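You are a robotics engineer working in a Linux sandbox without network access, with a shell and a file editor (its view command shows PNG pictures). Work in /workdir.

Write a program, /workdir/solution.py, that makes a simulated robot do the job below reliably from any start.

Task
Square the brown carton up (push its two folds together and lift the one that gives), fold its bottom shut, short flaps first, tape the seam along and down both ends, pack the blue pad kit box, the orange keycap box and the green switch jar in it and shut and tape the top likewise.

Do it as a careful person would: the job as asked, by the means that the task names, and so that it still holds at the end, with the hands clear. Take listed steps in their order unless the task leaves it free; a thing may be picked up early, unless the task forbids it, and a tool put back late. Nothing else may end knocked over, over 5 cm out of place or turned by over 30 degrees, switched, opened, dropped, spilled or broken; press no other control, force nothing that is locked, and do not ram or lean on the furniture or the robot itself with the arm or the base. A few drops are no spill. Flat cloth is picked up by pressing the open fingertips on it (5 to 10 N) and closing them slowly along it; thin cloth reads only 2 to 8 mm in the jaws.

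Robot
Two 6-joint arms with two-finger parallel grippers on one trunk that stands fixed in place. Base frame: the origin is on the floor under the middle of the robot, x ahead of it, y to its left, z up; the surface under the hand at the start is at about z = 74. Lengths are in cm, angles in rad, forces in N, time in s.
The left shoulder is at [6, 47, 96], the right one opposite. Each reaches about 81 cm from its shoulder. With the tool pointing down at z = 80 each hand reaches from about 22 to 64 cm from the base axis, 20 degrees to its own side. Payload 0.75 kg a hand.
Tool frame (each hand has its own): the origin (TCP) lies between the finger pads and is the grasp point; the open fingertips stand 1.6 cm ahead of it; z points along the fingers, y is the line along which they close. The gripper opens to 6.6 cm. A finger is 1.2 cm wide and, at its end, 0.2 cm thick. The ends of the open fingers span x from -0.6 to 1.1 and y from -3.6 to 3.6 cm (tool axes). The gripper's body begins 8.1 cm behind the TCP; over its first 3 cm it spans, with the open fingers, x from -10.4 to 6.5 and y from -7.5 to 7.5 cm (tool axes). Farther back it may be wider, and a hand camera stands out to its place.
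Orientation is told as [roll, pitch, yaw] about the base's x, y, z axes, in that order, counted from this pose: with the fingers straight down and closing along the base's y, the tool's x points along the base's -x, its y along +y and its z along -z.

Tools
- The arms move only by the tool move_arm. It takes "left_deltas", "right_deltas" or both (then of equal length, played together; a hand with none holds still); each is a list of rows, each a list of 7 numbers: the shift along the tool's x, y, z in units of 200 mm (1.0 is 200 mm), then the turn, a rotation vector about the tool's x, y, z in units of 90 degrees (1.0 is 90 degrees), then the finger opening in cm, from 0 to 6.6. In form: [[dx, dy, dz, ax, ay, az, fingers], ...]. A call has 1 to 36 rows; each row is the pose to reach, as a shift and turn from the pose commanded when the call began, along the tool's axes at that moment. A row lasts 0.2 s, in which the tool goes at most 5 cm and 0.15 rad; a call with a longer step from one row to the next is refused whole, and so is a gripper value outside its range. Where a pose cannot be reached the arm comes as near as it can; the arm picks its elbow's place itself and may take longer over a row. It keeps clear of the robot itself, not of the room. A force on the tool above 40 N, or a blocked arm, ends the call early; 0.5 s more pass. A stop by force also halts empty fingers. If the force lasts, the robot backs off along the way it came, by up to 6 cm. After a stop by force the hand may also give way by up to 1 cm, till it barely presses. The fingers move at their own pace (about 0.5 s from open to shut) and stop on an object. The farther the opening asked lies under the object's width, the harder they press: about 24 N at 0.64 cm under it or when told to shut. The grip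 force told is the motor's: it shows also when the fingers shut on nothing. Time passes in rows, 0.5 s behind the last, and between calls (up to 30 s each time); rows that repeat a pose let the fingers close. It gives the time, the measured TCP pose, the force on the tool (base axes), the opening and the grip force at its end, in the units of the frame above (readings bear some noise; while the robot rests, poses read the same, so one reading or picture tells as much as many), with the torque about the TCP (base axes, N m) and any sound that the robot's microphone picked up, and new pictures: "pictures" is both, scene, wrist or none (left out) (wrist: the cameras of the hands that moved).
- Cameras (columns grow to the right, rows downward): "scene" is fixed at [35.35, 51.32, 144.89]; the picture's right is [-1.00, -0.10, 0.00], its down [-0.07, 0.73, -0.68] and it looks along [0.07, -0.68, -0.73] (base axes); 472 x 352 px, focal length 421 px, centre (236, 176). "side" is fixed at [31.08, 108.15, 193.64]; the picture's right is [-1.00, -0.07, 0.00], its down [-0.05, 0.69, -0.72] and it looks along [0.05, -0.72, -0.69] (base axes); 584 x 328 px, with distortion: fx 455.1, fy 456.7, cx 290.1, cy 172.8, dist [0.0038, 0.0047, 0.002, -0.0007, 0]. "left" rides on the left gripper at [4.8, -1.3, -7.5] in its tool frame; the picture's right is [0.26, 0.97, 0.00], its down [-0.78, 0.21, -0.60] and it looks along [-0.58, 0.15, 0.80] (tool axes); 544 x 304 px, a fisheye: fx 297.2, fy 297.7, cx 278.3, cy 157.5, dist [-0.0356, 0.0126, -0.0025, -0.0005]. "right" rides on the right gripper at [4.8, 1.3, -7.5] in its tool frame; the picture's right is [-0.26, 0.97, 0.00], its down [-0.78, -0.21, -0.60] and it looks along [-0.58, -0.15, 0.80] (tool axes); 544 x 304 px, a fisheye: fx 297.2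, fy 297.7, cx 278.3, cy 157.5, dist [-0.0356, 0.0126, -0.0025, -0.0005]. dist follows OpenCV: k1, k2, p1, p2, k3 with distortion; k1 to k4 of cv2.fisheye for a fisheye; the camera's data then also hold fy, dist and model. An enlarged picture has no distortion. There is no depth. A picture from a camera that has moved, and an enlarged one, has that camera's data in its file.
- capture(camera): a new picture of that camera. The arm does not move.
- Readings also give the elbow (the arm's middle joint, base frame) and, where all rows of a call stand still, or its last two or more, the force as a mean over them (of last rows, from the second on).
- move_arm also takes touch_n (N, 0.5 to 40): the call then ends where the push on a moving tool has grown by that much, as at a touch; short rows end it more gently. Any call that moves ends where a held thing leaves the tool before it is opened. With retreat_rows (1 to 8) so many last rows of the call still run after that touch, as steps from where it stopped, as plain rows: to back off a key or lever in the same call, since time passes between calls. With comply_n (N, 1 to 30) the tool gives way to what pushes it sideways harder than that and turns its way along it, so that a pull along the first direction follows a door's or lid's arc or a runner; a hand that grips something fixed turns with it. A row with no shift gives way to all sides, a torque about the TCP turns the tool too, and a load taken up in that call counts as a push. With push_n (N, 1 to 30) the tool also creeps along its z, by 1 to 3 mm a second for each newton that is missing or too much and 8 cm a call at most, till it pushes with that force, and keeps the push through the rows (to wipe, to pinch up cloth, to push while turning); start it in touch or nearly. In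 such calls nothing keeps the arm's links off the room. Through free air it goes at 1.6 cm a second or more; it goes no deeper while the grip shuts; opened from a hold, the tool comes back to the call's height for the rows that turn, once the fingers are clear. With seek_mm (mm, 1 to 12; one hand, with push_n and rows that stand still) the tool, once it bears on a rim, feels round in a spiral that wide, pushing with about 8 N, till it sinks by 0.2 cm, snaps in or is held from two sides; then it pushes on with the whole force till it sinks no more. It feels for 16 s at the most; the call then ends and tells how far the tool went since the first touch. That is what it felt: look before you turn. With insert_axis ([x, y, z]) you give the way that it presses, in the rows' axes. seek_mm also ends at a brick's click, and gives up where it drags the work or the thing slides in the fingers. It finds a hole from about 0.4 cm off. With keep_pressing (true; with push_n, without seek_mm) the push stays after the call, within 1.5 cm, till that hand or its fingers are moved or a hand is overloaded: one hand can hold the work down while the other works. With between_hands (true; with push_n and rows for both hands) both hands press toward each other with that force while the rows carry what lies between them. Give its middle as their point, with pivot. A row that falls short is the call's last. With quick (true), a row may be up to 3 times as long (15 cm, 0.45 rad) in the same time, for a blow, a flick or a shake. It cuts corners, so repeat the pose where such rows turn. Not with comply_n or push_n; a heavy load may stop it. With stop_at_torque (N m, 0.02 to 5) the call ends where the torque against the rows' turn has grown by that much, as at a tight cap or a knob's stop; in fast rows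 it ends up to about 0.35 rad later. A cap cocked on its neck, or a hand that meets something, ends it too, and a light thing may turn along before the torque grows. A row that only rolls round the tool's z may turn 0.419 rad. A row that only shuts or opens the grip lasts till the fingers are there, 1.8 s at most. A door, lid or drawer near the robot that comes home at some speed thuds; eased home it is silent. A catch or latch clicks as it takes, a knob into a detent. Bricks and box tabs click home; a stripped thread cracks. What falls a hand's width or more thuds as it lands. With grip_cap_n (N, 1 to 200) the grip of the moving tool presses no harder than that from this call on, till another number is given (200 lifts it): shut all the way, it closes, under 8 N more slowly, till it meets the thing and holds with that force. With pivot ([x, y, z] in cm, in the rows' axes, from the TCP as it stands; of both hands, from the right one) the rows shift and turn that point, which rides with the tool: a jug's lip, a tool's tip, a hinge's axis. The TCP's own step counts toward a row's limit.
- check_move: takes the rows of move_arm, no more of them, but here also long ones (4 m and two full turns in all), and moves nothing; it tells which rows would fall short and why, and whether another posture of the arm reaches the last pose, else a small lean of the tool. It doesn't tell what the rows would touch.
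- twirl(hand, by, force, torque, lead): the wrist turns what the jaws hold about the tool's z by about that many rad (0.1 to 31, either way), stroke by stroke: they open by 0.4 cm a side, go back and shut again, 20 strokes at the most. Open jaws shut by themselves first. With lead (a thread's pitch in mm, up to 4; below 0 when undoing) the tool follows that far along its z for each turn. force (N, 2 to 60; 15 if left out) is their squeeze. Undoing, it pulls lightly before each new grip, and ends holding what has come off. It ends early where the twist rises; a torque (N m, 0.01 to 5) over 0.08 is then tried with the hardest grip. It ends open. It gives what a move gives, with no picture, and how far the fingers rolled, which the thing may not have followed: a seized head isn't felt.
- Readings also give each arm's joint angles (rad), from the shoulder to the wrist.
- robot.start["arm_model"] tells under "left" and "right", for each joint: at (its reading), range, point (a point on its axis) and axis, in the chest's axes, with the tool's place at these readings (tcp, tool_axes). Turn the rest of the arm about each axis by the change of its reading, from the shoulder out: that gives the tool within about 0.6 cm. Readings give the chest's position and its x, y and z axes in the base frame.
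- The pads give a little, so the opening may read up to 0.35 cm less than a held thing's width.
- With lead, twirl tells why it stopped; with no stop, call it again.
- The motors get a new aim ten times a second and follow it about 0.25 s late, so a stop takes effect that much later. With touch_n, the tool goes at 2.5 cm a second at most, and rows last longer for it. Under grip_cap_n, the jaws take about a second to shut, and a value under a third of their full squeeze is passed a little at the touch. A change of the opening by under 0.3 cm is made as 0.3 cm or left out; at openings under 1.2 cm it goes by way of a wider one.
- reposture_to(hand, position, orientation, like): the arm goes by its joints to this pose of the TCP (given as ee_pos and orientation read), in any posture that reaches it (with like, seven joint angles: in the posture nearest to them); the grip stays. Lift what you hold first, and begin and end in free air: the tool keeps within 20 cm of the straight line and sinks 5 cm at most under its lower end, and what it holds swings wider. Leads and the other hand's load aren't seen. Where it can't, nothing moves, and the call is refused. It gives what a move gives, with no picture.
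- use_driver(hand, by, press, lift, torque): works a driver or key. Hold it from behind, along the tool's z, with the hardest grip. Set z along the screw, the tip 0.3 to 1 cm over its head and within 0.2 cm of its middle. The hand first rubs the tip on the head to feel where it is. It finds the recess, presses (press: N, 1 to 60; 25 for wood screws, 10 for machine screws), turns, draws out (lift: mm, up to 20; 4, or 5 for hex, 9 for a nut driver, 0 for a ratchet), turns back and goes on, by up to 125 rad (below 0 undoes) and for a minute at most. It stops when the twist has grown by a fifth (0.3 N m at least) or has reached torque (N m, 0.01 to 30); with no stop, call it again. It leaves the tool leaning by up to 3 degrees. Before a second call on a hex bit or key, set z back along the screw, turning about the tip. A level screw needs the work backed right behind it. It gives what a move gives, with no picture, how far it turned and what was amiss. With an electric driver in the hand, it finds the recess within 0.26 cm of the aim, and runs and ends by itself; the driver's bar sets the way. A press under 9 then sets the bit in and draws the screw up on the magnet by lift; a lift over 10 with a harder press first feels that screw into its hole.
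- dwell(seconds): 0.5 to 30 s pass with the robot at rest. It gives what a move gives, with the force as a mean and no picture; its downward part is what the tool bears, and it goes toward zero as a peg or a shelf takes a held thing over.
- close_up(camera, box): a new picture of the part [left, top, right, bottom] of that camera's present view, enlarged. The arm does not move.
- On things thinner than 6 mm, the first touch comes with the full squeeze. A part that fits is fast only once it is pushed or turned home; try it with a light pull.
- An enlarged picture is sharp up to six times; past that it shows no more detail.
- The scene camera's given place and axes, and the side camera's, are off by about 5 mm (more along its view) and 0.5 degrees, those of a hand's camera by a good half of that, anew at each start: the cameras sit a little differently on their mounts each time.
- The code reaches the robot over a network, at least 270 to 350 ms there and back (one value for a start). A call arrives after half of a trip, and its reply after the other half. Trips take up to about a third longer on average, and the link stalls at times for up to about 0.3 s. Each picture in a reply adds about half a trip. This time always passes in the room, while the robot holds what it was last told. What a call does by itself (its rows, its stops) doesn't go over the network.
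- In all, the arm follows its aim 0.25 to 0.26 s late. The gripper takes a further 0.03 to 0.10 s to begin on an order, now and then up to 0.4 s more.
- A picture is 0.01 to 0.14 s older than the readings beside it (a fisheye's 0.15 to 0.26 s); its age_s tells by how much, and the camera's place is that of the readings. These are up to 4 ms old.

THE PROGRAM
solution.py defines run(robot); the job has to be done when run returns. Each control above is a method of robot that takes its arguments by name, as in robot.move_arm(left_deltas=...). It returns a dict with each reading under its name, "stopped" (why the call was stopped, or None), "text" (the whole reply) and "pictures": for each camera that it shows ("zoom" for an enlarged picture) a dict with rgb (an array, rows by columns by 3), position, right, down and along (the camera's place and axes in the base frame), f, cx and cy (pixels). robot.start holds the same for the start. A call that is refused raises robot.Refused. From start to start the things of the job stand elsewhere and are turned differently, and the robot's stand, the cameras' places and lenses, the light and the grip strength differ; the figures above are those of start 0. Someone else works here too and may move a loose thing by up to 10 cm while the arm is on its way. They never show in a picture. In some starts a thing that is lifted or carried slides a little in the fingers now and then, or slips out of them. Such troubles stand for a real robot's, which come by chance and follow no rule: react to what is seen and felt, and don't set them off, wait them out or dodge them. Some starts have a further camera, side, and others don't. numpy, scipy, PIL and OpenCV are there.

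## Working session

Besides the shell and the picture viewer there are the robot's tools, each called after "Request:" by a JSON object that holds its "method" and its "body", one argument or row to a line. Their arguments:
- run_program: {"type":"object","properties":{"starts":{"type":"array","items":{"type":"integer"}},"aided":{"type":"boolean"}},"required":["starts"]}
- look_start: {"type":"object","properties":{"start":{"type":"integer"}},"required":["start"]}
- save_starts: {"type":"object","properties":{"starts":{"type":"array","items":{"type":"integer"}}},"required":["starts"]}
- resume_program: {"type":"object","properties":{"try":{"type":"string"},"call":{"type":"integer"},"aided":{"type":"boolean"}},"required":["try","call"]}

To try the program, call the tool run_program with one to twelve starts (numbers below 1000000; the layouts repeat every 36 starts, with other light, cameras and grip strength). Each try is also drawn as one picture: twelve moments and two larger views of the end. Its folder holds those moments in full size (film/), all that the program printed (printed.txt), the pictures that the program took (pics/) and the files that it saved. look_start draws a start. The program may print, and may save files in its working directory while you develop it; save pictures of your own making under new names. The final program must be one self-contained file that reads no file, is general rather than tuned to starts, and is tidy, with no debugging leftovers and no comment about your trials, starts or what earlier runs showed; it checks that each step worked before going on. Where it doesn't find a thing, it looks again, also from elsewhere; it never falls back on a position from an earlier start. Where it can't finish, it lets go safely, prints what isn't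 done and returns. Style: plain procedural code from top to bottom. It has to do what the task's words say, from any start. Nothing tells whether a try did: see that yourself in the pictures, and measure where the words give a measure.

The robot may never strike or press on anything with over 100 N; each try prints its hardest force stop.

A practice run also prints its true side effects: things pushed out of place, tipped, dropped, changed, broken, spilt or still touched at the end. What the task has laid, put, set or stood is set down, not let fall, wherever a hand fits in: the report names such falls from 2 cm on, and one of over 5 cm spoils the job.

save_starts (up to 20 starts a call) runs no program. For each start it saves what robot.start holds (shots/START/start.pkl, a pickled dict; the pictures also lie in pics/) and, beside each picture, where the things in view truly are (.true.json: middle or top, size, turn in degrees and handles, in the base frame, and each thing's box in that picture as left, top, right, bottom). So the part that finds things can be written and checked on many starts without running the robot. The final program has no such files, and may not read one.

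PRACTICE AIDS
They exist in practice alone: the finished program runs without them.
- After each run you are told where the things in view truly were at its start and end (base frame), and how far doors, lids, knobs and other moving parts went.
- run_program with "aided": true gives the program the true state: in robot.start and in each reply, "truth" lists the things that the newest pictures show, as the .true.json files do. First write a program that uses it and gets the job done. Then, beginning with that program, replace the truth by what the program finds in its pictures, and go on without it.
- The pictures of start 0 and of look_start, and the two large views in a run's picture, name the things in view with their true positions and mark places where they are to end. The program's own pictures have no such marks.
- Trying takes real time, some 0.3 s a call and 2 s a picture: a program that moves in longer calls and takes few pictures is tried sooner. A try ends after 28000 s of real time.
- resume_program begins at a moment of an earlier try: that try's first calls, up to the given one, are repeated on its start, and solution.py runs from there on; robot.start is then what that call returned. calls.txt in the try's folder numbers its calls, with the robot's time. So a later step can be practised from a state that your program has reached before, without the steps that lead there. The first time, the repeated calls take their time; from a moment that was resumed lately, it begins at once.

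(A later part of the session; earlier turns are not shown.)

```bash
cd /workdir && sed -n 1,430p src/c_job.py
```

```text
# ---------------------------------------------------------------- looking round

PACK_PITCH = 16
PACK_LEANS = [(PACK_PITCH, 0)]
ANY_LEANS = [(pitch, tilt) for tilt in (0, 8, -8, 14, -14) for pitch in (0, 10, -10, 20, -20, 30, -30, 40, -40)]
GUN_STOP = 36.0
FLIP_ROLL = {'left': 10, 'right': 35}
UPRIGHT, SPREAD, CREASED, SHUT = np.array([(0, 0, 0, 0), (0, 0, -30, -30), (90, 90, 50, 50), (90, 90, 90, 90)])


def work_place(end):
    """Where the carton stands while that end is shut: its middle, its seam's direction and the height of its top."""
    x = max(35, min(S['edge'] + 7.5, 36), S['edge'] + 5.5)
    f = way(-14 - 1.7 * (x - 35))
    if end == 'bottom':
        return vec(x, -6 + 0.5 * (x - 35), TABLE), f, TABLE + FLAP + WALL + BOARD
    return vec(x, -2.5, TABLE), f, TABLE + WALL + 2 * BOARD + 0.1


def look_at(c, height):
    """Both hands' cameras look down at a place from either side."""
    eyes = {h: vec(np.clip(c[0] - 20, 14, 24), SIDE[h] * max(SIDE[h] * c[1] + 19, 8), TABLE + 39.5 + 0.8 * height) for h in HANDS}
    go_clear(**{h: look_pose(h, eyes[h], at(c, TABLE + height)) for h in HANDS})
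    return look('left', 'right', 'scene')


def find_tube(c, u=None):
    """The lying carton: its front wall's middle, its direction and the angle at its left fold; and the views of it."""
    for shift in vec((0, -5, 0), (5, -9, 0), (-3, 2, 0)):
        views = look_at(c + shift, 3)
        yaws, search = (range(-130, -49, 8), 22) if u is None else (heading(u) + np.arange(-16, 17, 8), 8)
        x, share, errors = see_tube(views, c, yaws, (2, 15, 30, 45, 65, 90, 110), search)
        told_tube(x, share)  #dev
        if share > 0.5:
            learn(views, errors)
            break
        u = None
    need(share > 0.3, 'the lying carton is not found')
    return at(x, TABLE), way(x[2]), x[3], views


def find_standing(c, f, top, *states):
    """The standing carton, its flaps being about as in one of these states: its place, direction and flap angles; and the views of it."""
    for shift, search in ((0, 6), (3, 12), (-3, 12)):
        views = look_at(c + shift * f, top - TABLE - 5)
        fits = [see_standing(views, c, f, flaps, 0 if top > TABLE + WALL + FLAP else 90, search) for flaps in states]
        x, share, errors = max(fits, key=lambda found: agreement(list(map(corrected, views, found[2])), standing(found[0]), BROWN))
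        told_standing(x, share)  #dev
        if share > 0.45:
            learn(views, errors)
            return at(x, TABLE), way(x[2]), x[4:8], list(map(corrected, views, errors))
    raise Failed('the carton does not stand as it should')


def find_item(name, views=()):
    """Looks for a thing in these views, then where it last lay, then all over the table."""
    seen = next(filter(None, (spot_item(view, name) for view in views)), None)
    last = [S['items'][name][0]] if name in S['items'] else []
    for p in last + [vec(x, y, TABLE) for x, y in ((38, 18), (54, 16), (42, 34), (54, 0), (32, 6))]:
        if not seen:
            go_clear(left=look_pose('left', vec(np.clip(p[0] - 16, 18, 36), max(p[1], 10) + 8, TABLE + 36), p))
            seen = spot_item(*look('left'), name)
    need(seen, f'the {name} is not found')
    told_item(name, seen)  #dev
    S['items'][name] = seen


def find_gun(views=()):
    """Looks for the tape gun in these views, then where it last lay, then all over the table's right side."""
    seen = next(filter(None, map(spot_gun, views)), None)
    last = [S['home'][0]] if 'home' in S else []
    for p in last + [vec(x, y, TABLE) for x, y in ((44, -52), (56, -44), (40, -34))]:
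        if not seen:
            go_clear(right=look_pose('right', vec(p[0] - 16, p[1] + 3, TABLE + 36), p))
            seen = spot_gun(*look('right'))
    need(seen, 'the tape gun is not found')
    told_gun(seen)  #dev
    return seen


def survey():
    """Finds the carton, the things to pack, the tape gun and the free part of the table."""
    c, u, angle, views = find_tube(vec(41, -9, TABLE))
    views = views[:2]
    for eyes in ({'left': ((21, 27, 120), (42, 10)), 'right': ((24, -40, 118), (46, -46))},
                 {'left': ((24, 36, 120), (44, 28)), 'right': ((22, -18, 118), (33, -18))}):
        go_clear(**{h: look_pose(h, vec(*eye), at(target, TABLE)) for h, (eye, target) in eyes.items()})
        views += look(*HANDS)
    for name in ITEMS:
        find_item(name, views[2::2])
    S['home'] = find_gun(views[3:4])
    bare = bare_table(views)
    S['edge'] = table_edge(bare)
    log('edge', S['edge'], EDGES[int(os.getcwd().split('start')[-1]) % 36])  #dev
    S['free'] = bare | (clearance([item_outline(*item) for item in S['items'].values()] + [outline(c, u, -11, 26, -13, 13)]) < 3.5)
    S['free'][:int(2 * S['edge'])] = 0
    return c, u


# ---------------------------------------------------------------- the three things to pack

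def hover(tcp, r, height):
    """Above a grasp, and so far back that the hand's camera keeps the thing in view."""
    return tcp + height / r[2, 2] * r[:, 2] + 0.35 * (height - 3.4) * unit(at(r[:, 0], 0)), r


def item_grasp(p, along, size, leans=PACK_LEANS):
    """The most natural pose of the left hand that takes the thing across its width."""
    length, width, height = size
    natural = heading(shoulder('left') - p)
    ways = [heading(along), heading(along) + 180] if length > width else natural + np.arange(0, 360, 30)
    for pitch, tilt in leans:
        for az in sorted(ways, key=lambda a: abs(wrap(a - natural))):
            r = turn(way(az), tilt) @ axes(-UP - tan(pitch) * way(az), way(az))
            depth, ahead = (2.3, 1.3) if length > width else (1.8, 0.2)
            tcp = tip(at(p, TABLE + max(height - depth, 0.7)) - ahead * pitch / PACK_PITCH * way(az), r)[0]
            if reachable('left', tcp, r) and reachable('left', tcp + 8 * UP, r):
                return tcp, r
    return None


def holding(name):
    return -0.7 < opening('left') - S['items'][name][2][1] < 0.4


def take_item(name, leans):
    """Looks again and again on the way down, grips the thing and lifts it; gives the grasp, or None if it has to be tried anew."""
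    p, along, size = S['items'][name]
    tcp, r = item_grasp(p, along, size, leans)
    go_clear(left=within_reach('left', at(hover(tcp, r, 8)[0], 99), r))
    for height, slack in ((8, 3), (3.4, 1.3)):
        move(left=within_reach('left', *hover(tcp, r, height)))
        settle(['left'])
        seen = see_item(*look('left'), name, [p], [heading(along)], [size], 3)
        told_item(name, seen)  #dev
        grasp = seen and np.linalg.norm(seen[0] - p) < slack and item_grasp(*seen, leans)
        if not grasp or gap(grasp, (tcp, r))[1] > 0.7:
            log('moved', name, height, p, seen)  #dev
            move(left=within_reach('left', *hover(tcp, r, 10)))
            return None
        S['items'][name], (p, along, _), (tcp, r) = seen, seen, grasp
    move(left=[hover(tcp, r, 3.2), (tcp, r)], step=1.2)
    if held_up('left') < 1:
        fingers(0, ['left'], grip_cap_n=12)
        move(left=(tcp + 1.5 * UP, r), step=1)
    st('took ' + name, ['left'])  #dev
    if holding(name):
        return tcp, r
    move(left=(tcp + 0.3 * UP, r) if opening('left') < 6 else (None, None))
    fingers(OPEN, ['left'], grip_cap_n=200)
    return None


def outline(c, u, a0, a1, b0, b1):
    n = np.cross(UP, u)
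    return np.array([(c + a * u + b * n)[:2] for a, b in ((a0, b0), (a1, b0), (a1, b1), (a0, b1))])


def item_outline(p, along, size, more=0.0):
    a, b = size[0] / 2, size[1] / 2 + more
    return outline(p, along, -a, a, -b, b)


def clearance(shapes, free=1):
    """A map, two cells to the cm, of the distance from these outlines (below zero inside them) and from what is not free."""
    free = np.ones((200, 300), np.uint8) * free
    for shape in shapes:
        cv2.fillConvexPoly(free, cv2.convexHull(np.round((shape + (0, 75))[:, ::-1] * 2).astype(np.int32)), 0)
    return (cv2.distanceTransform(free, cv2.DIST_L2, 5) - cv2.distanceTransform(1 - free, cv2.DIST_L2, 5)) / 2


def least(field, shape):
    t = np.linspace(0, 1, 8)[:, None, None]
    cells = np.round((shape * t + np.roll(shape, 1, 0) * (1 - t) + (0, 75)).reshape(-1, 2) * 2).astype(int)
    return field[np.clip(cells[:, 0], 0, 199), np.clip(cells[:, 1], 0, 299)].min()


def work_room(c, u, goal):
    """The outlines that the carton and the hands will sweep."""
    right = way(-90)
    zones = [np.vstack([outline(c, u, -11.5, 26.5, -13, 13), outline(goal, right, -11.5, 26.5, -13, 13)]),
             outline(goal, right, -17, 26, -13.5, 13.5), outline(goal, right, -26.5, 0, -6.5, 0.5)]
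    for place, f, _ in map(work_place, ('bottom', 'top')):
        zones += [outline(place, f, -15, 19, -10, 10), outline(place, f, -3.5, 3.5, 0, 23)]
    return zones + [outline(place, f, -17, 17, 0, 17.5)]


def better_spot(name, zones, carton):
    """A free spot for a thing that is in the way or cannot be packed from where it lies; None if it may stay."""
    needed, (p, along, size) = clearance(zones), S['items'][name]
    now = least(needed, item_outline(p, along, size)) if item_grasp(p, along, size) else -99
    if now > -0.5:
        return None
    taken = clearance([item_outline(*item, 0.5) for other, item in S['items'].items() if other != name] + [carton], S['free'])
    spots = []
    for x in np.arange(24, 60, 1.0):
        for y in np.arange(8, 44, 1.0):
            for az in (0, 45, 90, 135):
                q = vec(x, y, TABLE)
                room = least(taken, item_outline(q, way(az), size, 1.0))
                if room > 1:
                    free = least(needed, item_outline(q, way(az), size))
                    far = max(np.linalg.norm((q - shoulder('left'))[:2]) - 53, 0)
                    spots.append((min(free, 2) + 0.5 * min(room, 2.5) - 0.3 * far - 0.02 * np.linalg.norm(q - p), free, q, way(az)))
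    spots.sort(key=lambda s: -s[0])
    spot = next((s for s in spots if item_grasp(s[2], s[3], size)), None)
    log('aside', name, p, round(now, 1), spot and spot[1:])  #dev
    return spot[2:] if spot and spot[1] > now + 1 else None


def set_aside(name, spot, direction):
    grasp = item_grasp(*S['items'][name], ANY_LEANS) and take_item(name, ANY_LEANS)
    if grasp:
        (p, along, size), (tcp, r) = S['items'][name], grasp
        turns = [turn(UP, heading(direction) - heading(along) + k) for k in range(0, 360, 180 if size[0] > size[1] else 30)]
        ends = [(spot + m @ (tcp - p), m @ r) for m in turns]
        end, m = min(ends, key=lambda e: abs(joints('left', *e)[5]) + 10 * (not reachable('left', e[0] + 8 * UP, e[1])))
        if not (move(left=(tcp + 6 * UP, r), step=2) or travel(left=(end + 6 * UP, m)) or move(left=(end + 2.5 * UP, m), step=2)):
            settle(['left'])
            move(left=(end - 0.2 * UP, m), step=1)
        S['items'][name] = (at(pose('left')[0], TABLE), direction, size)
        fingers(OPEN, ['left'], grip_cap_n=200)
        move(left=shifted('left', 10 * UP))
    find_item(name)


def clear_room(zones, carton):
    """Sets aside the things that lie in these zones or too far off to be packed from where they are."""
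    for name in list(S['items']) * 4:
        spot = better_spot(name, zones, carton)
        if spot:
            set_aside(name, *spot)


def put_in(name, grasp, c, f):
    """Lowers the thing across the carton onto its floor, the hand leaning so that it clears the walls."""
    l, (tcp, r) = np.cross(UP, f), grasp
    width = S['items'][name][2][1]
    end = {'blue pad kit box': 1, 'orange keycap box': -1}.get(name, 0)
    inside = r.T @ (S['items'][name][0] - tcp)
    m = turn(l, -17 * end) @ axes(-UP - tan(PACK_PITCH) * l, l)
    foot = at(c, TABLE + 2 * BOARD) + (end * (4 + width / 2) * f + width / 2 * sin(17) * UP if end else -2 * l - BOARD * UP)

    def carry(height):
        return within_reach('left', foot + height * UP - end * np.clip(height - 1.2, 0, 2) * f - m @ inside, m)

    move(left=[(tcp + 8 * UP, r), within_reach('left', at(tcp, 98), r)])
    if holding(name):
        travel(left=carry(20))
    if holding(name):
        move(left=carry(16), step=1.5)
        settle(['left'])
        move(left=[carry(h) for h in (10, 3.2, 1.5)], step=1.5)
        st('in', ['left'])  #dev
        move(left=carry(-0.2), step=0.6)
        st('down', ['left'])  #dev
        fingers(min(OPEN, width + 1.2), ['left'], grip_cap_n=200)
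        move(left=[shifted('left', 3 * UP - 1.2 * end * f), carry(10), carry(19)], step=2)
    fingers(OPEN, ['left'], grip_cap_n=200)


def pack(c, f, top):
    """Packs the things one by one, until each shows inside the carton; gives the carton's place and flap angles."""
    for _ in range(14):
        c, f, flaps, views = find_standing(c, f, top, SPREAD)
        S['items'] = {name: item for name, item in S['items'].items() if not shows_inside(views, c, f, name)}
        told_packed(c, f); mark('pack')  #dev
        if not S['items']:
            return c, f, flaps
        name = next(iter(S['items']))
        find_item(name)
        spot = better_spot(name, [outline(c, f, -17, 17, -17, 16)], outline(c, f, -12, 12, -12, 12))
        if spot:
            set_aside(name, *spot)
        grasp = item_grasp(*S['items'][name]) and take_item(name, PACK_LEANS)
        if grasp:
            put_in(name, grasp, c, f)
    raise Failed(f'the {name} is not packed')


# ---------------------------------------------------------------- squaring the carton

def squaring_place(gun, nose):
    """Where the flat carton has to lie so that the right hand, leaning at its fold, keeps off the tape gun."""
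    roll, handle = (gun + turn(UP, heading(nose)) @ p for p in (GUN_ROLL, vec(-10, -0.75, 0)))
    x = max(np.clip(roll[0] - 5.5, 37, 39), S['edge'] + 9)
    return vec(x, max(-9, roll[1] + (38 if roll[0] > 40 else 46), min(handle[1] + 42, -2)), TABLE)


def drag(c, u, goal, angle):
    """Slides the flat carton under the fingertips of both hands until it lies square before the robot at goal."""
    spots = {'left': vec(-7, -8, 0), 'right': vec(20, -5, 0)}
    hands = {}
    for h in HANDS:
        out = at(c + turn(UP, heading(u)) @ spots[h] - shoulder(h), 0)
        lean = np.clip(3 * (np.linalg.norm(out) - 50), 0, 24)
        hands[h] = axes(tan(lean) * unit(out) - UP, SIDE[h] * np.cross(out, UP))
    yaw = wrap(-90 - heading(u))

    def touch(t, z):
        return {h: tip(at(c + t * (goal - c) + turn(UP, heading(u) + t * yaw) @ spots[h], z[h]), hands[h], 0) for h in HANDS}

    travel(**touch(0, dict.fromkeys(HANDS, TABLE + 7 + WIDTH * sin(angle))))
    settle()
    move(**touch(0, dict.fromkeys(HANDS, TABLE + 2.3)), step=0.8)
    bear_down(HANDS, 0.35)
    st('press')  #dev
    z = {h: (S['aim'][h][0] + hands[h] @ vec(0.4, 0, 1.6))[2] for h in HANDS}
    path = [touch(t, z) for t in (0.25, 0.5, 0.75, 1)]
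    move(**{h: [p[h] for p in path] for h in HANDS}, step=1)
    move(**{h: shifted(h, 8 * UP) for h in HANDS})


def fold_stop(c, u, push, height, lean=32, g=0.0):
    """The left hand's pose with its fingertips at the left fold."""
    n = np.cross(UP, u)
    r = axes(tan(lean) * u - UP, -n)
    return tip(c - 3 * n + (push - LENGTH / 2) * u + (height + g * sin(lean)) * UP, r, g, np.sign(r[2, 1]) * g / 2)


def right_fold(c, u, angle, push, press):
    return c - 3 * np.cross(UP, u) + (LENGTH / 2 + (WIDTH - press) * cos(angle) - push) * u + (BOARD + (WIDTH - press) * sin(angle)) * UP


def pop_open(c, u, fork, prop):
    """Pushes the two folds together and lifts the right one. Each hand's lower finger is a foot that sets how high the other meets the fold."""
    r = axes(-tan(29) * u - UP, -np.cross(UP, u))
    lift = dict.fromkeys(HANDS, 0.0)

    def stop(push, height, lean=32):
        return fold_stop(c, u, push, height + lift['left'], lean, prop)

    def forked(p):
        return tip(p + lift['right'] * UP, r, fork, np.sign(r[2, 1]) * (fork / 2 + 0.2))

    def edge(out, height):
        return forked(right_fold(c, u, 0, -out, 0) + (height + fork / 2 + 0.2 - BOARD) * UP)

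    def lever(*steps):
        """Gives the distance that is left between the hands."""
        move(left=[stop(min(p, 1.5), -0.2, np.clip(a - 10, 32, 43)) for a, p in steps], right=[forked(right_fold(c, u, a, p, a / 200)) for a, p in steps], step=0.7)
        return gap(pose('left'), pose('right'))[0]

    travel(left=stop(-2, 7), right=edge(2, 7))
    settle()
    move(left=stop(-2, 1.6), right=edge(2, 1.6), step=0.8)
    bear_down(HANDS, 0.42)
    table = {h: pose(h)[0][2] for h in HANDS}
    lift.update(left=table['left'] - stop(0, 0)[0][2], right=table['right'] - edge(0, 0)[0][2])
    log('lift', np.round(list(lift.values()), 2).tolist(), fork, prop)  #dev
    low = dict.fromkeys(HANDS, 0.15)
    move(left=stop(-2, 0.8), right=edge(2, 0.8))
    for out in (1.9, 1.6, 1.2, 0.8, 0.3, -0.3):
        move(left=stop(-out, low['left']), right=edge(out, low['right']), step=0.5)
        for h in HANDS:
            hover = pose(h)[0][2] - table[h]
            low[h] += 0.15 if hover < 0.03 and out > 0.5 else min(0.14 - hover, 0)
    log('hover', [round(pose(h)[0][2] - table[h], 2) for h in HANDS], 'span', round(gap(pose('left'), pose('right'))[0], 2))  #dev
    move(left=[stop(p, low['left'] - 0.1) for p in (0.7, 1.1, 1.4, 1.7)], step=0.3,
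         right=[edge(-0.9, low['right']), edge(-1.3, 1.7), edge(-1.9, 1.7), edge(-2.5, 1.7)])
    given = lever((14, 2.2)) - lever((22, 1.7), (35, 1.0))
    log('given', round(given, 2)); st('35'); note('35')  #dev
    if given > 0.6:
        lever((50, 0.5), (65, 0.3), (80, 0.3), (90, 0.2), (75, 0), (60, 0), (45, -0.3), (32, -1))
    else:
        lever((22, 1.2), (8, 1.0), (3, 0))
    move(left=shifted('left', -2 * u + 2 * UP), right=shifted('right', 3 * u + UP), step=0.8)


def bend_square(c, u, angle):
    """With the left fold stopped, the right hand goes astride the raised fold and bends the walls so far past square that they stay square."""
    r = axes(-tan(35) * u - UP, -np.cross(UP, u))

    def astride(deg, push=0.0, press=0.0):
        g, back = np.interp(deg, (55, 90), (3.2, 4.5)), 3.35 - 2.2 * max(tan(deg - 90), 0)
        return tip(right_fold(c, u, deg, push, press) - back * u + BOARD * UP, r, g, np.sign(r[2, 1]) * g / 2)

    def clear(deg, push, rise=0.6):
        p, _, g = astride(deg, push)
        return p + rise * UP, r, g

    travel(left=fold_stop(c, u, -2, 7), right=clear(angle, -4, 5))
    settle()
    move(left=fold_stop(c, u, -2, 1.6), right=clear(angle, -4, 1), step=0.8)
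    bear_down(['left'], 0.42)
    lift = pose('left')[0][2] - fold_stop(c, u, 0, 0)[0][2]
    steps = np.linspace(angle, 90, 7)
    move(left=fold_stop(c, u, -0.4, lift + 0.1), right=clear(angle, -0.6, 0.8), step=0.7)
    stopped = move(left=[fold_stop(c, u, 0.3, lift - 0.15, np.clip(a - 10, 32, 43)) for a in steps], right=[clear(a, 0.3) for a in steps], step=0.7)
    st('90', ['right']); note('90')  #dev
    if stopped or not bear_down(['right'], 0.5, 2.5):
        move(right=[clear(a, -1) for a in (80, 65, 50, 35)], step=1)
        move(left=shifted('left', -2 * u + 2 * UP), right=shifted('right', 4 * u + UP), step=1)
        return
    press = astride(90)[0][2] - S['aim']['right'][0][2]
    log('press', round(press, 2))  #dev
    move(right=astride(95, 0, press), step=0.7)
    move(left=[fold_stop(c, u, -6, 3, 43), fold_stop(c, u, -16, 18, 43)])
    move(right=[astride(a, 0, press - 0.4 * (a > 115)) for a in range(100, 137, 4)], step=0.8)
    st('136', ['right']); note('136')  #dev
    wait(4)
    move(right=[astride(a, 0, press - 0.8) for a in range(130, 89, -5)], step=0.6)
    move(right=[shifted('right', u + 1.5 * UP), shifted('right', 3 * u + 5 * UP)], step=0.8)


def square(c, u, goal):
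    """Makes a square tube of the flat carton; gives its place, direction and angle."""
    feet = [(1.3, 0), (1.55, 0), (1.05, 0), (1.3, 0.35), (1.8, 0), (0.8, 0.35), (1.3, 0)]
    for _ in range(14):
        c, u, angle, _ = find_tube(c, u)
        mark('tube')  #dev
        if 80 < angle < 104:
            return c, u, angle
        astray = max(np.linalg.norm(c - goal), abs(heading(u) + 90) / 2.5)
        if astray > (1.6 if angle < 9 else 5.5) and angle < 50:
            drag(c, u, goal, angle)
            c, u = goal, way(-90)
        elif angle >= 9:
            bend_square(c, u, angle)
        elif feet:
            pop_open(c, u, *feet.pop(0))
    raise Failed('the carton is not squared up')


def stand_up(c, u, angle):
    """Takes the lying tube by its upper wall and stands it bottom up on the work place."""
    w = np.cross(UP, u)
    r = axes(w, u)
```

```bash
cd /workdir && sed -n 431,860p src/c_job.py
```

```text
    middle = c + 7.5 * cos(angle) * u + (BOARD + 7.5 * sin(angle)) * UP
    edge = c + 15 * cos(angle) * u + (BOARD * 1.5 + 15 * sin(angle)) * UP - (WALL / 2 + FLAP) * w
    travel(right=(*within_reach('right', at(c, 101) - 5 * w + 12 * u, axes(-UP, u - w)), OPEN))

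    def enter(depth, rise=0.0):
        poses = [(edge + depth * w + (rise - max(depth, 0) / 2 * tan(dip)) * UP, turn(-u, dip) @ r) for dip in range(0, 27, 2)]
        return next((p for p in poses if reachable('right', *p)), poses[-1])

    if move(right=[enter(-3.5, 6), enter(-3.5, 0.8)] + [enter(d) for d in (-1, 2, 5, 7, 8.6)], step=1.5):
        return move(right=[enter(-3.5, 0.8), enter(-3.5, 8)], step=1.5)
    fingers(0, ['right'])
    st('pinch', ['right'])  #dev
    place, f, _ = work_place('bottom')
    via, yaw = vec(34, -10, TABLE), wrap(heading(-f) - heading(u))

    def carry(p, height, pitch, spin=0.0):
        m = turn(UP, spin) @ turn(-u, pitch)
        return at(p, TABLE + height) + m @ (edge + 8.6 * w - middle), m @ r

    path = [carry(middle + t * (via - middle), h, a) for t, h, a in ((0, 9.9, 0), (0.4, 13.9, 15), (0.8, 15.9, 35), (1, 16.4, 55), (1, 16.2, 75), (1, 15.4, 90))]
    move(right=path + [carry(via + t * (place - via), 15.4, 90, t * yaw) for t in (0.33, 0.66, 1)], step=2)
    move(right=carry(place, WALL / 2 + FLAP - 0.3, 90, yaw), step=0.7)
    fingers(3, ['right'])
    move(right=shifted('right', 13 * UP))


def shift_carton(c, f, top, goal, g):
    """Takes the open carton by its right long flap and wall and sets it down where it should stand."""
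    def grip(p, f, rise):
        return at(p, top + FLAP - BOARD - 7.5 + rise) - (WIDTH + BOARD) / 2 * np.cross(UP, f), axes(-UP, -f)

    travel(right=(*within_reach('right', *grip(c, f, 12)), OPEN))
    settle(['right'])
    move(right=[within_reach('right', *grip(c, f, 8)), grip(c, f, 0)], step=1.5)
    fingers(0, ['right'])
    move(right=[grip(c, f, 1.2), grip(goal, g, 1.2), grip(goal, g, -0.2)], step=1)
    fingers(4, ['right'])
    move(right=within_reach('right', *grip(goal, g, 13)))


# ---------------------------------------------------------------- flaps

def flap_pose(hand, c, f, top, long, angle, radius, g, lean, back, rise=0.0):
    """The hand's pose that has its outer fingertip on a flap, leaning outward and toward the shoulder; and the flap's own way."""
    inward = -SIDE[hand] * np.cross(UP, f) if long else SIDE[hand] * f
    x = -f if long else SIDE[hand] * np.cross(UP, f)
    hinge = at(c, top - BOARD * (1 if long else 2)) - (WIDTH if long else LENGTH) / 2 * inward
    along, out = sin(angle) * inward + cos(angle) * UP, sin(angle) * UP - cos(angle) * inward
    for more in range(0, 21, 2):
        r = axes(tan(lean) * inward - tan(back + more) * x - UP, x)
        p = tip(hinge + radius * along + BOARD * out + rise * UP, r, abs(g), -np.sign(r[:, 1] @ inward) * g / 2)
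        if stretch(hand, *p[:2]) < REACH:
            break
    return p, along


def both(step):
    return step if isinstance(step, dict) else dict.fromkeys(HANDS, step)


def flap_moves(place, steps, step=1.0):
    return move(**{h: [flap_pose(h, *place, *both(s)[h])[0] for s in steps] for h in both(steps[0])}, step=step)


def flap_approach(place, first, rise=4):
    travel(**{h: flap_pose(h, *place, *s, rise)[0] for h, s in both(first).items()})
    flap_moves(place, [first], 1.5)
    settle()


def flap_push(place, steps):
    """Pushes flaps through these steps, making up for what each arm trails; tells whether they went freely."""
    trail = {h: np.zeros(3) for h in HANDS}
    for step in map(both, steps):
        goals = {h: flap_pose(h, *place, *s) for h, s in step.items()}
        for _ in range(3):
            stopped = move(**{h: (p - trail[h], r, g) for h, ((p, r, g), _) in goals.items()}, step=0.7)
            flap_note(step, place); zoom(str([s[0] for s in step.values()][0]), at(place[0], place[2] + 2), 17) if DEV.get('flaps') else None  #dev
            if stopped or any(opening(h) > abs(s[2]) + 0.8 or held_up(h) > 3.5 for h, s in step.items()):
                return False
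            behind = 0
            for h, ((p, _, _), along) in goals.items():
                miss = trail[h] + 0.8 * (pose(h)[0] - p)
                miss -= (miss @ along) * along * (step[h][0] < 100)
                miss *= min(1, 3 / max(np.linalg.norm(miss), 1e-6))
                behind = max(behind, np.linalg.norm(miss - trail[h]) * (step[h][0] < 60))
                trail[h] = miss
            if behind < 0.5:
                break
    return True


def flap_leave():
    move(**{h: (*pose(h), 4.5) for h in HANDS}, step=1.5)
    move(**{h: within_reach(h, at(pose(h)[0], 103), pose(h)[1]) for h in HANDS}, step=1.5)


SHORT_STEPS = [(-24, 5, 5, 8, 24), (5, 5, 4.4, 14, 24), (20, 5, 4.4, 17, 23), (36, 5, 4.4, 21, 20), (54, 5, 4.4, 26, 15),
               (72, 5, 4.4, 29, 10), (90, 5, 4.4, 30, 7), (98, 4.8, 2.6, 27, 6), (108, 4.6, 0, 22, 6), (122, 4.5, 0, 15, 5),
               (133, 4.4, 0, 11, 5), (142, 4.3, 0, 7, 5), (149, 4.3, 0, 5, 5), (155, 4.3, 0, 4, 5)]
LONG_STEPS = [(-22, 5.2, 4.8, 28, 0), (5, 5.2, 4.2, 30, 0), (15, 5.2, 4.2, 32, 0), (25, 5.2, 4.2, 36, 0), (36, 5.2, 4.2, 40, 0),
              (48, 5.1, 4.2, 46, 0), (62, 5, 3.6, 51, 0), (78, 4.8, 2.6, 50, 0), (93, 4.8, 1.6, 46, 0)]
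LONG_HOLD = (94, 4, 0, 42, 0)
LONG_RELEASE = [(70, 5, 1.6, 44, 0), (45, 5.2, 1.6, 42, 0), (30, 5.5, 1.6, 42, 0, 5)]


def fold_shorts(c, f, top, now, most):
    """Folds the short flaps in and creases them, bent past flat, so that they stay down."""
    place = (c, f, top, False)
    steps = [{h: max((t for t in SHORT_STEPS if t[0] <= min(s[0], most[h]))) for h in HANDS} for s in SHORT_STEPS if s[0] > min(now - 35, 60)]
    flap_approach(place, steps[0])
    if not flap_push(place, steps[1:] + steps[-1:]):
        return flap_leave()
    flap_moves(place, [(120, 4.3, 0, 14, 5), (90, 4.5, 0, 14, 8), (60, 5, 0, 14, 14), (60, 5, 0, 14, 26, 8)], 1.5)


def fold_longs(c, f, top):
    """Folds and creases both long flaps at once."""
    place = (c, f, top, True)
    flap_approach(place, LONG_STEPS[0])
    if not flap_push(place, LONG_STEPS[1:] + LONG_STEPS[-1:]):
        return flap_leave()
    flap_moves(place, LONG_RELEASE, 1.5)


def fold_longs_in_turn(c, f, top):
    """The left hand, astride its long flap, keeps the near short flap down while the right folds the other; then it folds its own."""
    place = (c - 5 * f, f, top, True)
    flap_approach(place, {'left': (-50, 7.5, OPEN, 12, 5), 'right': (-55, 5.2, 4.8, 28, 0)})
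    astride = (0, -1.4, 5.8, 10, 5)
    steps = [{'left': (-55, 5, OPEN, 12, 5), 'right': (-35, 5, 4.8, 28, 0)}, {'left': (-65, 2.3, OPEN, 12, 5), 'right': LONG_STEPS[0]},
             {'left': astride, 'right': (-12, 4.8, 4.2, 28, 0)}] + [{'left': astride, 'right': s} for s in LONG_STEPS[1:-1] + [LONG_HOLD]]
    if not flap_push(place, steps):
        return flap_leave()
    flap_moves(place, [{'left': s} for s in ((-70, 2, OPEN, 12, 5), (-45, 5.5, OPEN, 15, 5), (-38, 5, 4.8, 28, 0))], 1.5)
    if not flap_push(place, [{'left': s} for s in [(-15, 4.8, 4.2, 28, 0)] + LONG_STEPS[1:] + LONG_STEPS[-1:]]):
        return flap_leave()
    flap_moves(place, LONG_RELEASE, 1.5)


def fold_last_long(c, f, top, hand, now):
    """The other hand presses its flap shut and so keeps the carton in place while this one folds the flap that still stands."""
    place, other = (c, f, top, True), HANDS[hand == 'left']
    first = (min(now - 22, -22), 5.2, 4.8, 28, 0)
    flap_approach(place, {hand: first, other: LONG_STEPS[2]})
    if not flap_push(place, [{other: s} for s in LONG_STEPS[4:-1] + [LONG_HOLD, (99, *LONG_HOLD[1:])]]):
        return flap_leave()
    if not flap_push(place, [{hand: s} for s in LONG_STEPS + LONG_STEPS[-1:]]):
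        return flap_leave()
    flap_moves(place, LONG_RELEASE, 1.5)


def spread_longs(c, f, top):
    """Hooks the long flaps from inside and bends them outward to make room for the hand."""
    place = (c, f, top, True)
    flap_approach(place, (24, 5.2, -OPEN, 8, 8), 6)
    flap_push(place, [(angle, 5.2, -OPEN, 8, 8) for angle in (0, -12, -24, -36, -50, -64)])
    note('spread')  #dev
    flap_moves(place, [(-45, 5.2, -OPEN, 8, 8), (-15, 5.5, -OPEN, 8, 8), (-15, 5.5, -OPEN, 8, 8, 8)], 1.5)


# ---------------------------------------------------------------- taping

def gun_path(c, nose):
    """From the lying gun's handle up to where it hangs in the fingers, swung nose down against the hand."""
    tcp = at(c, TABLE + 2.9) + turn(UP, heading(nose)) @ GUN_GRIP
    options = sorted(((yaw, roll) for yaw in range(-6, 7, 2) for roll in range(-6, 7, 2)), key=np.linalg.norm)
    for yaw, roll in options:
        r = turn(UP, yaw) @ turn(nose, roll) @ axes(-UP, nose)
        path = [(at(tcp + 5 * (a / 62) ** 2 * nose, TABLE + 20.85 * sin(a + 8)), r) for a in (0, 15, 30, 45, 62)]
        path.append((path[-1][0] + 4 * UP, r))
        rolls = [joints('right', *p)[5] for p in path + [(tcp + 9 * UP, r)]]
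        if np.ptp(rolls) < 1 and np.abs(rolls).max() < HIGH[5] - 0.06:
            return path
    raise Failed('the tape gun is out of reach')


def gun_pose(c, f, top, a, h, lean, across=0.0):
    """The right hand's pose that has the roller a along the seam and h over it, the gun leaning toward the robot."""
    l = np.cross(UP, f)
    roller, gun = S['gun']
    r = turn(l, -lean) @ np.column_stack([-UP, f, -l]) @ gun.T
    return at(c, top + h) + a * f + across * l - r @ roller, r


def holding_gun():
    return 1.6 < opening('right') < 2.8 and S['grip']['right'] == 0


def reach_for_gun(c, nose):
    """Comes down over the gun's handle, looking at it on the way; gives the path that lifts it, or None if it no longer lies there."""
    path = gun_path(c, nose)
    travel(right=(path[0][0] + 14 * UP, path[0][1], OPEN))
    for height in (10, 4):
        move(right=(path[0][0] + height * UP, path[0][1]))
        settle(['right'])
        seen = see_gun(*look('right'), [np.r_[c[:2], heading(nose)]], 3)
        told_gun(seen)  #dev
        if not seen or np.linalg.norm(seen[0] - c) > 2.8:
            return None
        across = np.cross(UP, nose)
        shift = (seen[0] - c + GUN_GRIP[0] * (seen[1] - nose)) @ across * across
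        c, path = c + shift, [(p + shift, r) for p, r in path]
    return path


def take_gun():
    """Lifts the gun in a loose grip, so that it swings nose down, and then holds it tight."""
    for _ in range(4):
        c, nose = find_gun()
        if np.linalg.norm(c - S['home'][0]) > 4:
            S['home'] = ((c + S['home'][0]) / 2, S['home'][1])
        path = reach_for_gun(c, nose)
        if path and not move(right=(*path[0], 5), step=1.5):
            fingers(0, ['right'], grip_cap_n=10)
            if holding_gun():
                move(right=path[1:], step=1.5)
            fingers(0 if holding_gun() else 5, ['right'], grip_cap_n=200)
            st('gun up', ['right'])  #dev
            if holding_gun():
                gun = axes(vec(cos(GUN_STOP), 0, -sin(GUN_STOP)), vec(sin(GUN_STOP), 0, cos(GUN_STOP))).T
                S['gun'] = (gun @ (GUN_ROLLER - GUN_GRIP + 0.5 * way(0)), gun)
                return
    raise Failed('the tape gun is not picked up')


def return_gun():
    c, nose = S['home']
    path = gun_path(c - 1.2 * nose, nose)
    travel(right=(path[-1][0] + 5 * UP, path[-1][1]))
    move(right=path[-1])
    fingers(0, ['right'], grip_cap_n=10)
    move(right=path[-2::-1], step=1.2)
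    fingers(5, ['right'], grip_cap_n=200)
    move(right=shifted('right', 9 * UP))
    told_gun(S['home'])  #dev


def sight_side(c, f, top, flaps):
    """The left camera sees the held gun and the carton from the side: that tells where the roller is. Tells whether it did."""
    go_clear(left=look_pose('left', at(c, top + 14) + 2 * f + 32 * np.cross(UP, f), at(c, top + 3) + 10 * f))
    carton = standing(np.r_[c[:2], heading(f), 90, flaps, 0 if top > TABLE + WALL + FLAP else 90])
    for _ in range(3):
        settle(['right'])
        (p, r), (roller, gun) = pose('right'), S['gun']
        (seen, seen_axes), share = see_from_side(*look('left'), carton, p + r @ roller, r @ gun, f)
        told_held('side', seen, seen_axes, share, c, f, top)  #dev
        S['gun'] = (r.T @ (seen - p), r.T @ seen_axes)
        roll((c, f, top), [(15, 1.5, 18)], 1)
        if share > 0.55:
            return True
    return False


def sight_front(c, f, top, widest, bias=(0, 0)):
    """The left camera sees the held gun along the seam: that tells how far it is off the seam and tilted."""
    l, (p, r), (roller, gun) = np.cross(UP, f), pose('right'), S['gun']
    view = onto_seam(*look('left'), c, f, top)
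    (seen, seen_axes), share = see_from_front(view, p + r @ roller, r @ gun, f, np.arange(-widest, widest + 1.0))
    told_held('front', seen, seen_axes, share, c, f, top)  #dev
    r, tilt = S['aim']['right'][1], np.degrees(np.arcsin(seen_axes[2, 2])) - bias[1]
    S['gun'] = (roller + r.T @ l * ((seen - c) @ l - bias[0]), r.T @ turn(f, -tilt) @ r @ gun)


def hold_seam(c, f, top):
    """The left hand's open fingers press both long flaps shut near the robot."""
    r = axes(tan(25) * f - UP, -f)
    spot = at(c, top) + max(-6.5, (S['edge'] + 1.5 - c[0]) / f[0]) * f
    travel(left=tip(spot + 9 * UP, r, OPEN))
    settle(['left'])
    move(left=[tip(spot + 5 * UP, r, OPEN), tip(spot + UP, r, OPEN), tip(spot - 0.6 * UP, r, 4)], step=1)
    move(left=tip(spot - 1.5 * UP, r, 4), step=0.5)


def roll(place, steps, step):
    return move(right=[gun_pose(*place, *s) for s in steps], step=step, spin=0.05)


def tape(c, f, top, flaps, across):
    """One strip: up the far wall, along the seam and down the near wall."""
    l, place = np.cross(UP, f), (c, f, top)
    p, r = gun_pose(*place, 15.5, 2.5, 18)
    move(right=shifted('right', 5 * UP))
    travel(right=(at(p - 26 * l - 3 * f, 106), r))
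    move(right=[(p - 14 * l, r), (p, r)])
    if holding_gun() and sight_side(*place, flaps):
        hold_seam(*place)
        st('hold', ['left']); note('hold'); mark('hold')  #dev
        for widest in (6, 3):
            settle(['right'])
            sight_front(*place, widest)
            roll(place, [(15, 1.5, 18)], 1)
        gun_note('hover', c, f, top); mark('hover')  #dev
        run_strip(c + across * l, f, top, c)
    p, r = gun_pose(*place, (pose('right')[0] - c) @ f + 5, 7, 10)
    move(right=[(p, r), (p - 6 * l, r), (at(p - 26 * l + 6 * f, 108), r)])


def run_strip(c, f, top, middle):
    l, place = np.cross(UP, f), (c, f, top)
    roll(place, [(15, -7.5, 12)], 2)
    roll(place, [(13, -7.5, 12), (8.8, -7.5, 12, 1.1)], 0.6)
    gun_note('wall', c, f, top)  #dev
    for h in (1.9, 3.2, 4.5):
        roll(place, [(8.8, -1, 12, 1.1)] * (h < 2) + [(10, h - 1.2, 12, 0.5), (10.3, h, 12), (9.9, h - 0.4, 12), (9.9, -0.8, 12), (8.5, -1.0, 10)], 0.25)
        if held_up('right') > 1:
            break
    gun_note('on', c, f, top)  #dev
    sight_front(middle, f, top, 4, (0.3, -2))
    roll(place, [(8.3, -1.0, 10), (2.5, -1.0, 10)], 0.5)
    gun_note('mid', c, f, top); mark('mid')  #dev
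    side = axes(tan(10) * f - l - UP, -f)
    spot = at(middle, top) + 2 * f + 6 * l
    move(left=[shifted('left', 3.5 * UP), tip(spot - 8 * f + 2 * l + 4 * UP, side), tip(spot + l + 3 * UP, side, 0),
               tip(spot + UP, side), tip(spot - 1.1 * UP + 0.4 * l, side)], step=1.5)
    roll(place, [(-10, -1.0, 10)], 0.5)
    gun_note('end', c, f, top)  #dev
    roll(place, [(-12.2, -1.0, 12), (-13.8, -0.8, 16)], 0.25)
    gun_note('over', c, f, top)  #dev
    roll(place, [(-12, -0.8, 22), (-9.2, -0.6, 24)], 0.3)
    gun_note('first', c, f, top)  #dev
    roll(place, [(-9.2, -1.2, 24), (-14.5, -0.6, 25)], 0.4)
    roll(place, [(-14.5, 0.5, 35), (-14.5, 0.5, 60), (-14, -1, 60)], 0.7)
    gun_note('tilt', c, f, top)  #dev
    roll(place, [(-11, -1, 60), (-8.6, -0.6, 60)], 0.25)
    gun_note('near0', c, f, top)  #dev
    roll(place, [(-8.6, -6.5, 60)], 0.25)
    gun_note('near', c, f, top)  #dev
    roll(place, [(-15, -5.5, 58), (-15.5, 0, 45), (-11, 6, 25), (-6, 6, 10)], 1)
    move(left=[shifted('left', -4 * side[:, 2]), shifted('left', 5 * l + 8 * UP)], step=1)
    mark('taped')  #dev


def untaped(c, f, top, views):
    """Looks at both ends of the carton too, and names the stretches that lack tape."""
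    l, x = np.cross(UP, f), np.r_[c[:2], heading(f), 90, SHUT, 0 if top > TABLE + WALL + FLAP else 90]
    go_clear(left=look_pose('left', at(c, top + 12) - 22 * f + 17 * l, at(c, top - 2) - 10 * f),
             right=look_pose('right', at(c, top + 13) + 19 * f - 19 * l, at(c, top - 2) + 10 * f))
    close = look(*HANDS)
    x, share, errors = fit(close, standing, BROWN, x, vec(0, 0, 0, 2, 0, 0, 0, 0, 0), 3)
    marks = tape_marks(views[:2] + list(map(corrected, close, errors)), x)
    log('   marks', round(share, 2), ' | '.join(' '.join('%d' % (100 * v) for v in m) for m in marks))  #dev
    return [name for name, mark in zip(('far end', 'seam', 'near end'), marks) if mark.min() < 0.1]


def tape_end(end, c, f, top, flaps):
    """Tapes the shut end, again as long as a stretch has not stuck; gives the carton's place."""
    for across in (0, 0.4, -0.4, 0):
        rest('left')
        take_gun()
        tape(c, f, top, flaps, across)
        if holding_gun():
            return_gun()
        c, f, flaps, views = find_standing(c, f, top, SHUT, CREASED)
        missing = untaped(c, f, top, views) if min(flaps[2:]) > 80 else ['seam']
        note('closed', True, 14); log('missing', missing); mark('closed')  #dev
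        if not missing:
            break
    need(min(flaps[2:]) > 80, f'the {end} is not taped')
    S['flaws'] += [f"the {end}'s {name} is not wholly taped" for name in missing]
    return c, f


# ---------------------------------------------------------------- shutting an end, turning the carton over

def stand_ready(end):
    """Finds the open carton and sees that it stands on its work place."""
    goal, g, top = work_place(end)
    c, f = goal, g
    for last in (False, False, True):
        c, f, *_ = find_standing(c, f, top, UPRIGHT)
        log('ready?', c - goal, round(heading(f) - heading(g)))  #dev
        if last or np.linalg.norm(c - goal) < 1.6 and abs(wrap(heading(f) - heading(g))) < 6:
            return c, f, top
        shift_carton(c, f, top, goal, g)
        c, f = goal, g


def shut_end(end, c, f, top, flaps):
    """Folds the upper flaps, short ones first; gives the carton's place and flap angles."""
    packed = end == 'top'
    most, least_rest = ({'left': 133, 'right': 149}, vec(70, 80)) if packed else (both(155), vec(83, 83))
    for _ in range(3):
        fold_shorts(c, f, top, min(flaps[:2]), most)
        c, f, flaps, _ = find_standing(c, f, top, np.r_[85, 85, flaps[2:]])
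        mark('shorts')  #dev
        if all(flaps[:2] > least_rest):
            break
    need(min(flaps[:2]) > 65, f'the short {end} flaps are not folded')
    for _ in range(4):
        if max(flaps[2:]) > 36:
            fold_last_long(c, f, top, HANDS[np.argmin(flaps[2:])], min(flaps[2:]))
        elif packed or min(flaps[:2]) < 80:
            fold_longs_in_turn(c, f, top)
        else:
            fold_longs(c, f, top)
        c, f, flaps, _ = find_standing(c, f, top, np.r_[np.minimum(flaps[:2], 89), 50, 50])
        mark('longs')  #dev
        if min(flaps[2:]) > 36:
            break
    need(min(flaps[2:]) > 33, f'the long {end} flaps are not folded')
    return c, f, top, flaps


def flip(c, f):
    """Takes the carton between the fingertips of both hands by its long walls and turns it over."""
    grip = FLAP + 2.8
    height = WALL + FLAP + BOARD - grip
    place, g, _ = work_place('top')
    place, g = place + vec(-0.5, -0.3, 0), turn(UP, 2) @ g
    via = vec(max(38, place[0]), -4, TABLE)

    def hands(p, z, f, out, roll):
        l = np.cross(UP, f)
        return {h: tip(at(p, TABLE + z) + SIDE[h] * (WIDTH / 2 + BOARD + out) * l, turn(l, roll + FLIP_ROLL[h]) @ axes(-SIDE[h] * l, -f), 2.2) for h in HANDS}

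    def play(steps, step):
        path = [hands(*s) for s in steps]
        return move(**{h: [p[h] for p in path] for h in HANDS}, step=step, spin=0.09)

    travel(**hands(c, 22, f, 4, 0))
    play([(c, grip, f, 2.5, 0)], 2)
    settle()
    play([(c, grip, f, -1.2, 0)], 0.5)
    st('squeeze'); note('squeeze')  #dev
    play([(c, grip + 2, f, -1.2, 0)] + [(via, 18, way(-12), -1.2, a) for a in range(0, 181, 30)] + [(place, height + 4, g, -1.2, 180)], 1.5)
    st('turned'); note('turned')  #dev
    play([(place, height - 0.3, g, -1.2, 180)], 0.8)
    play([(place, height, g, 2.5, 180), (place, 24, g, 4, 180)], 2)
```

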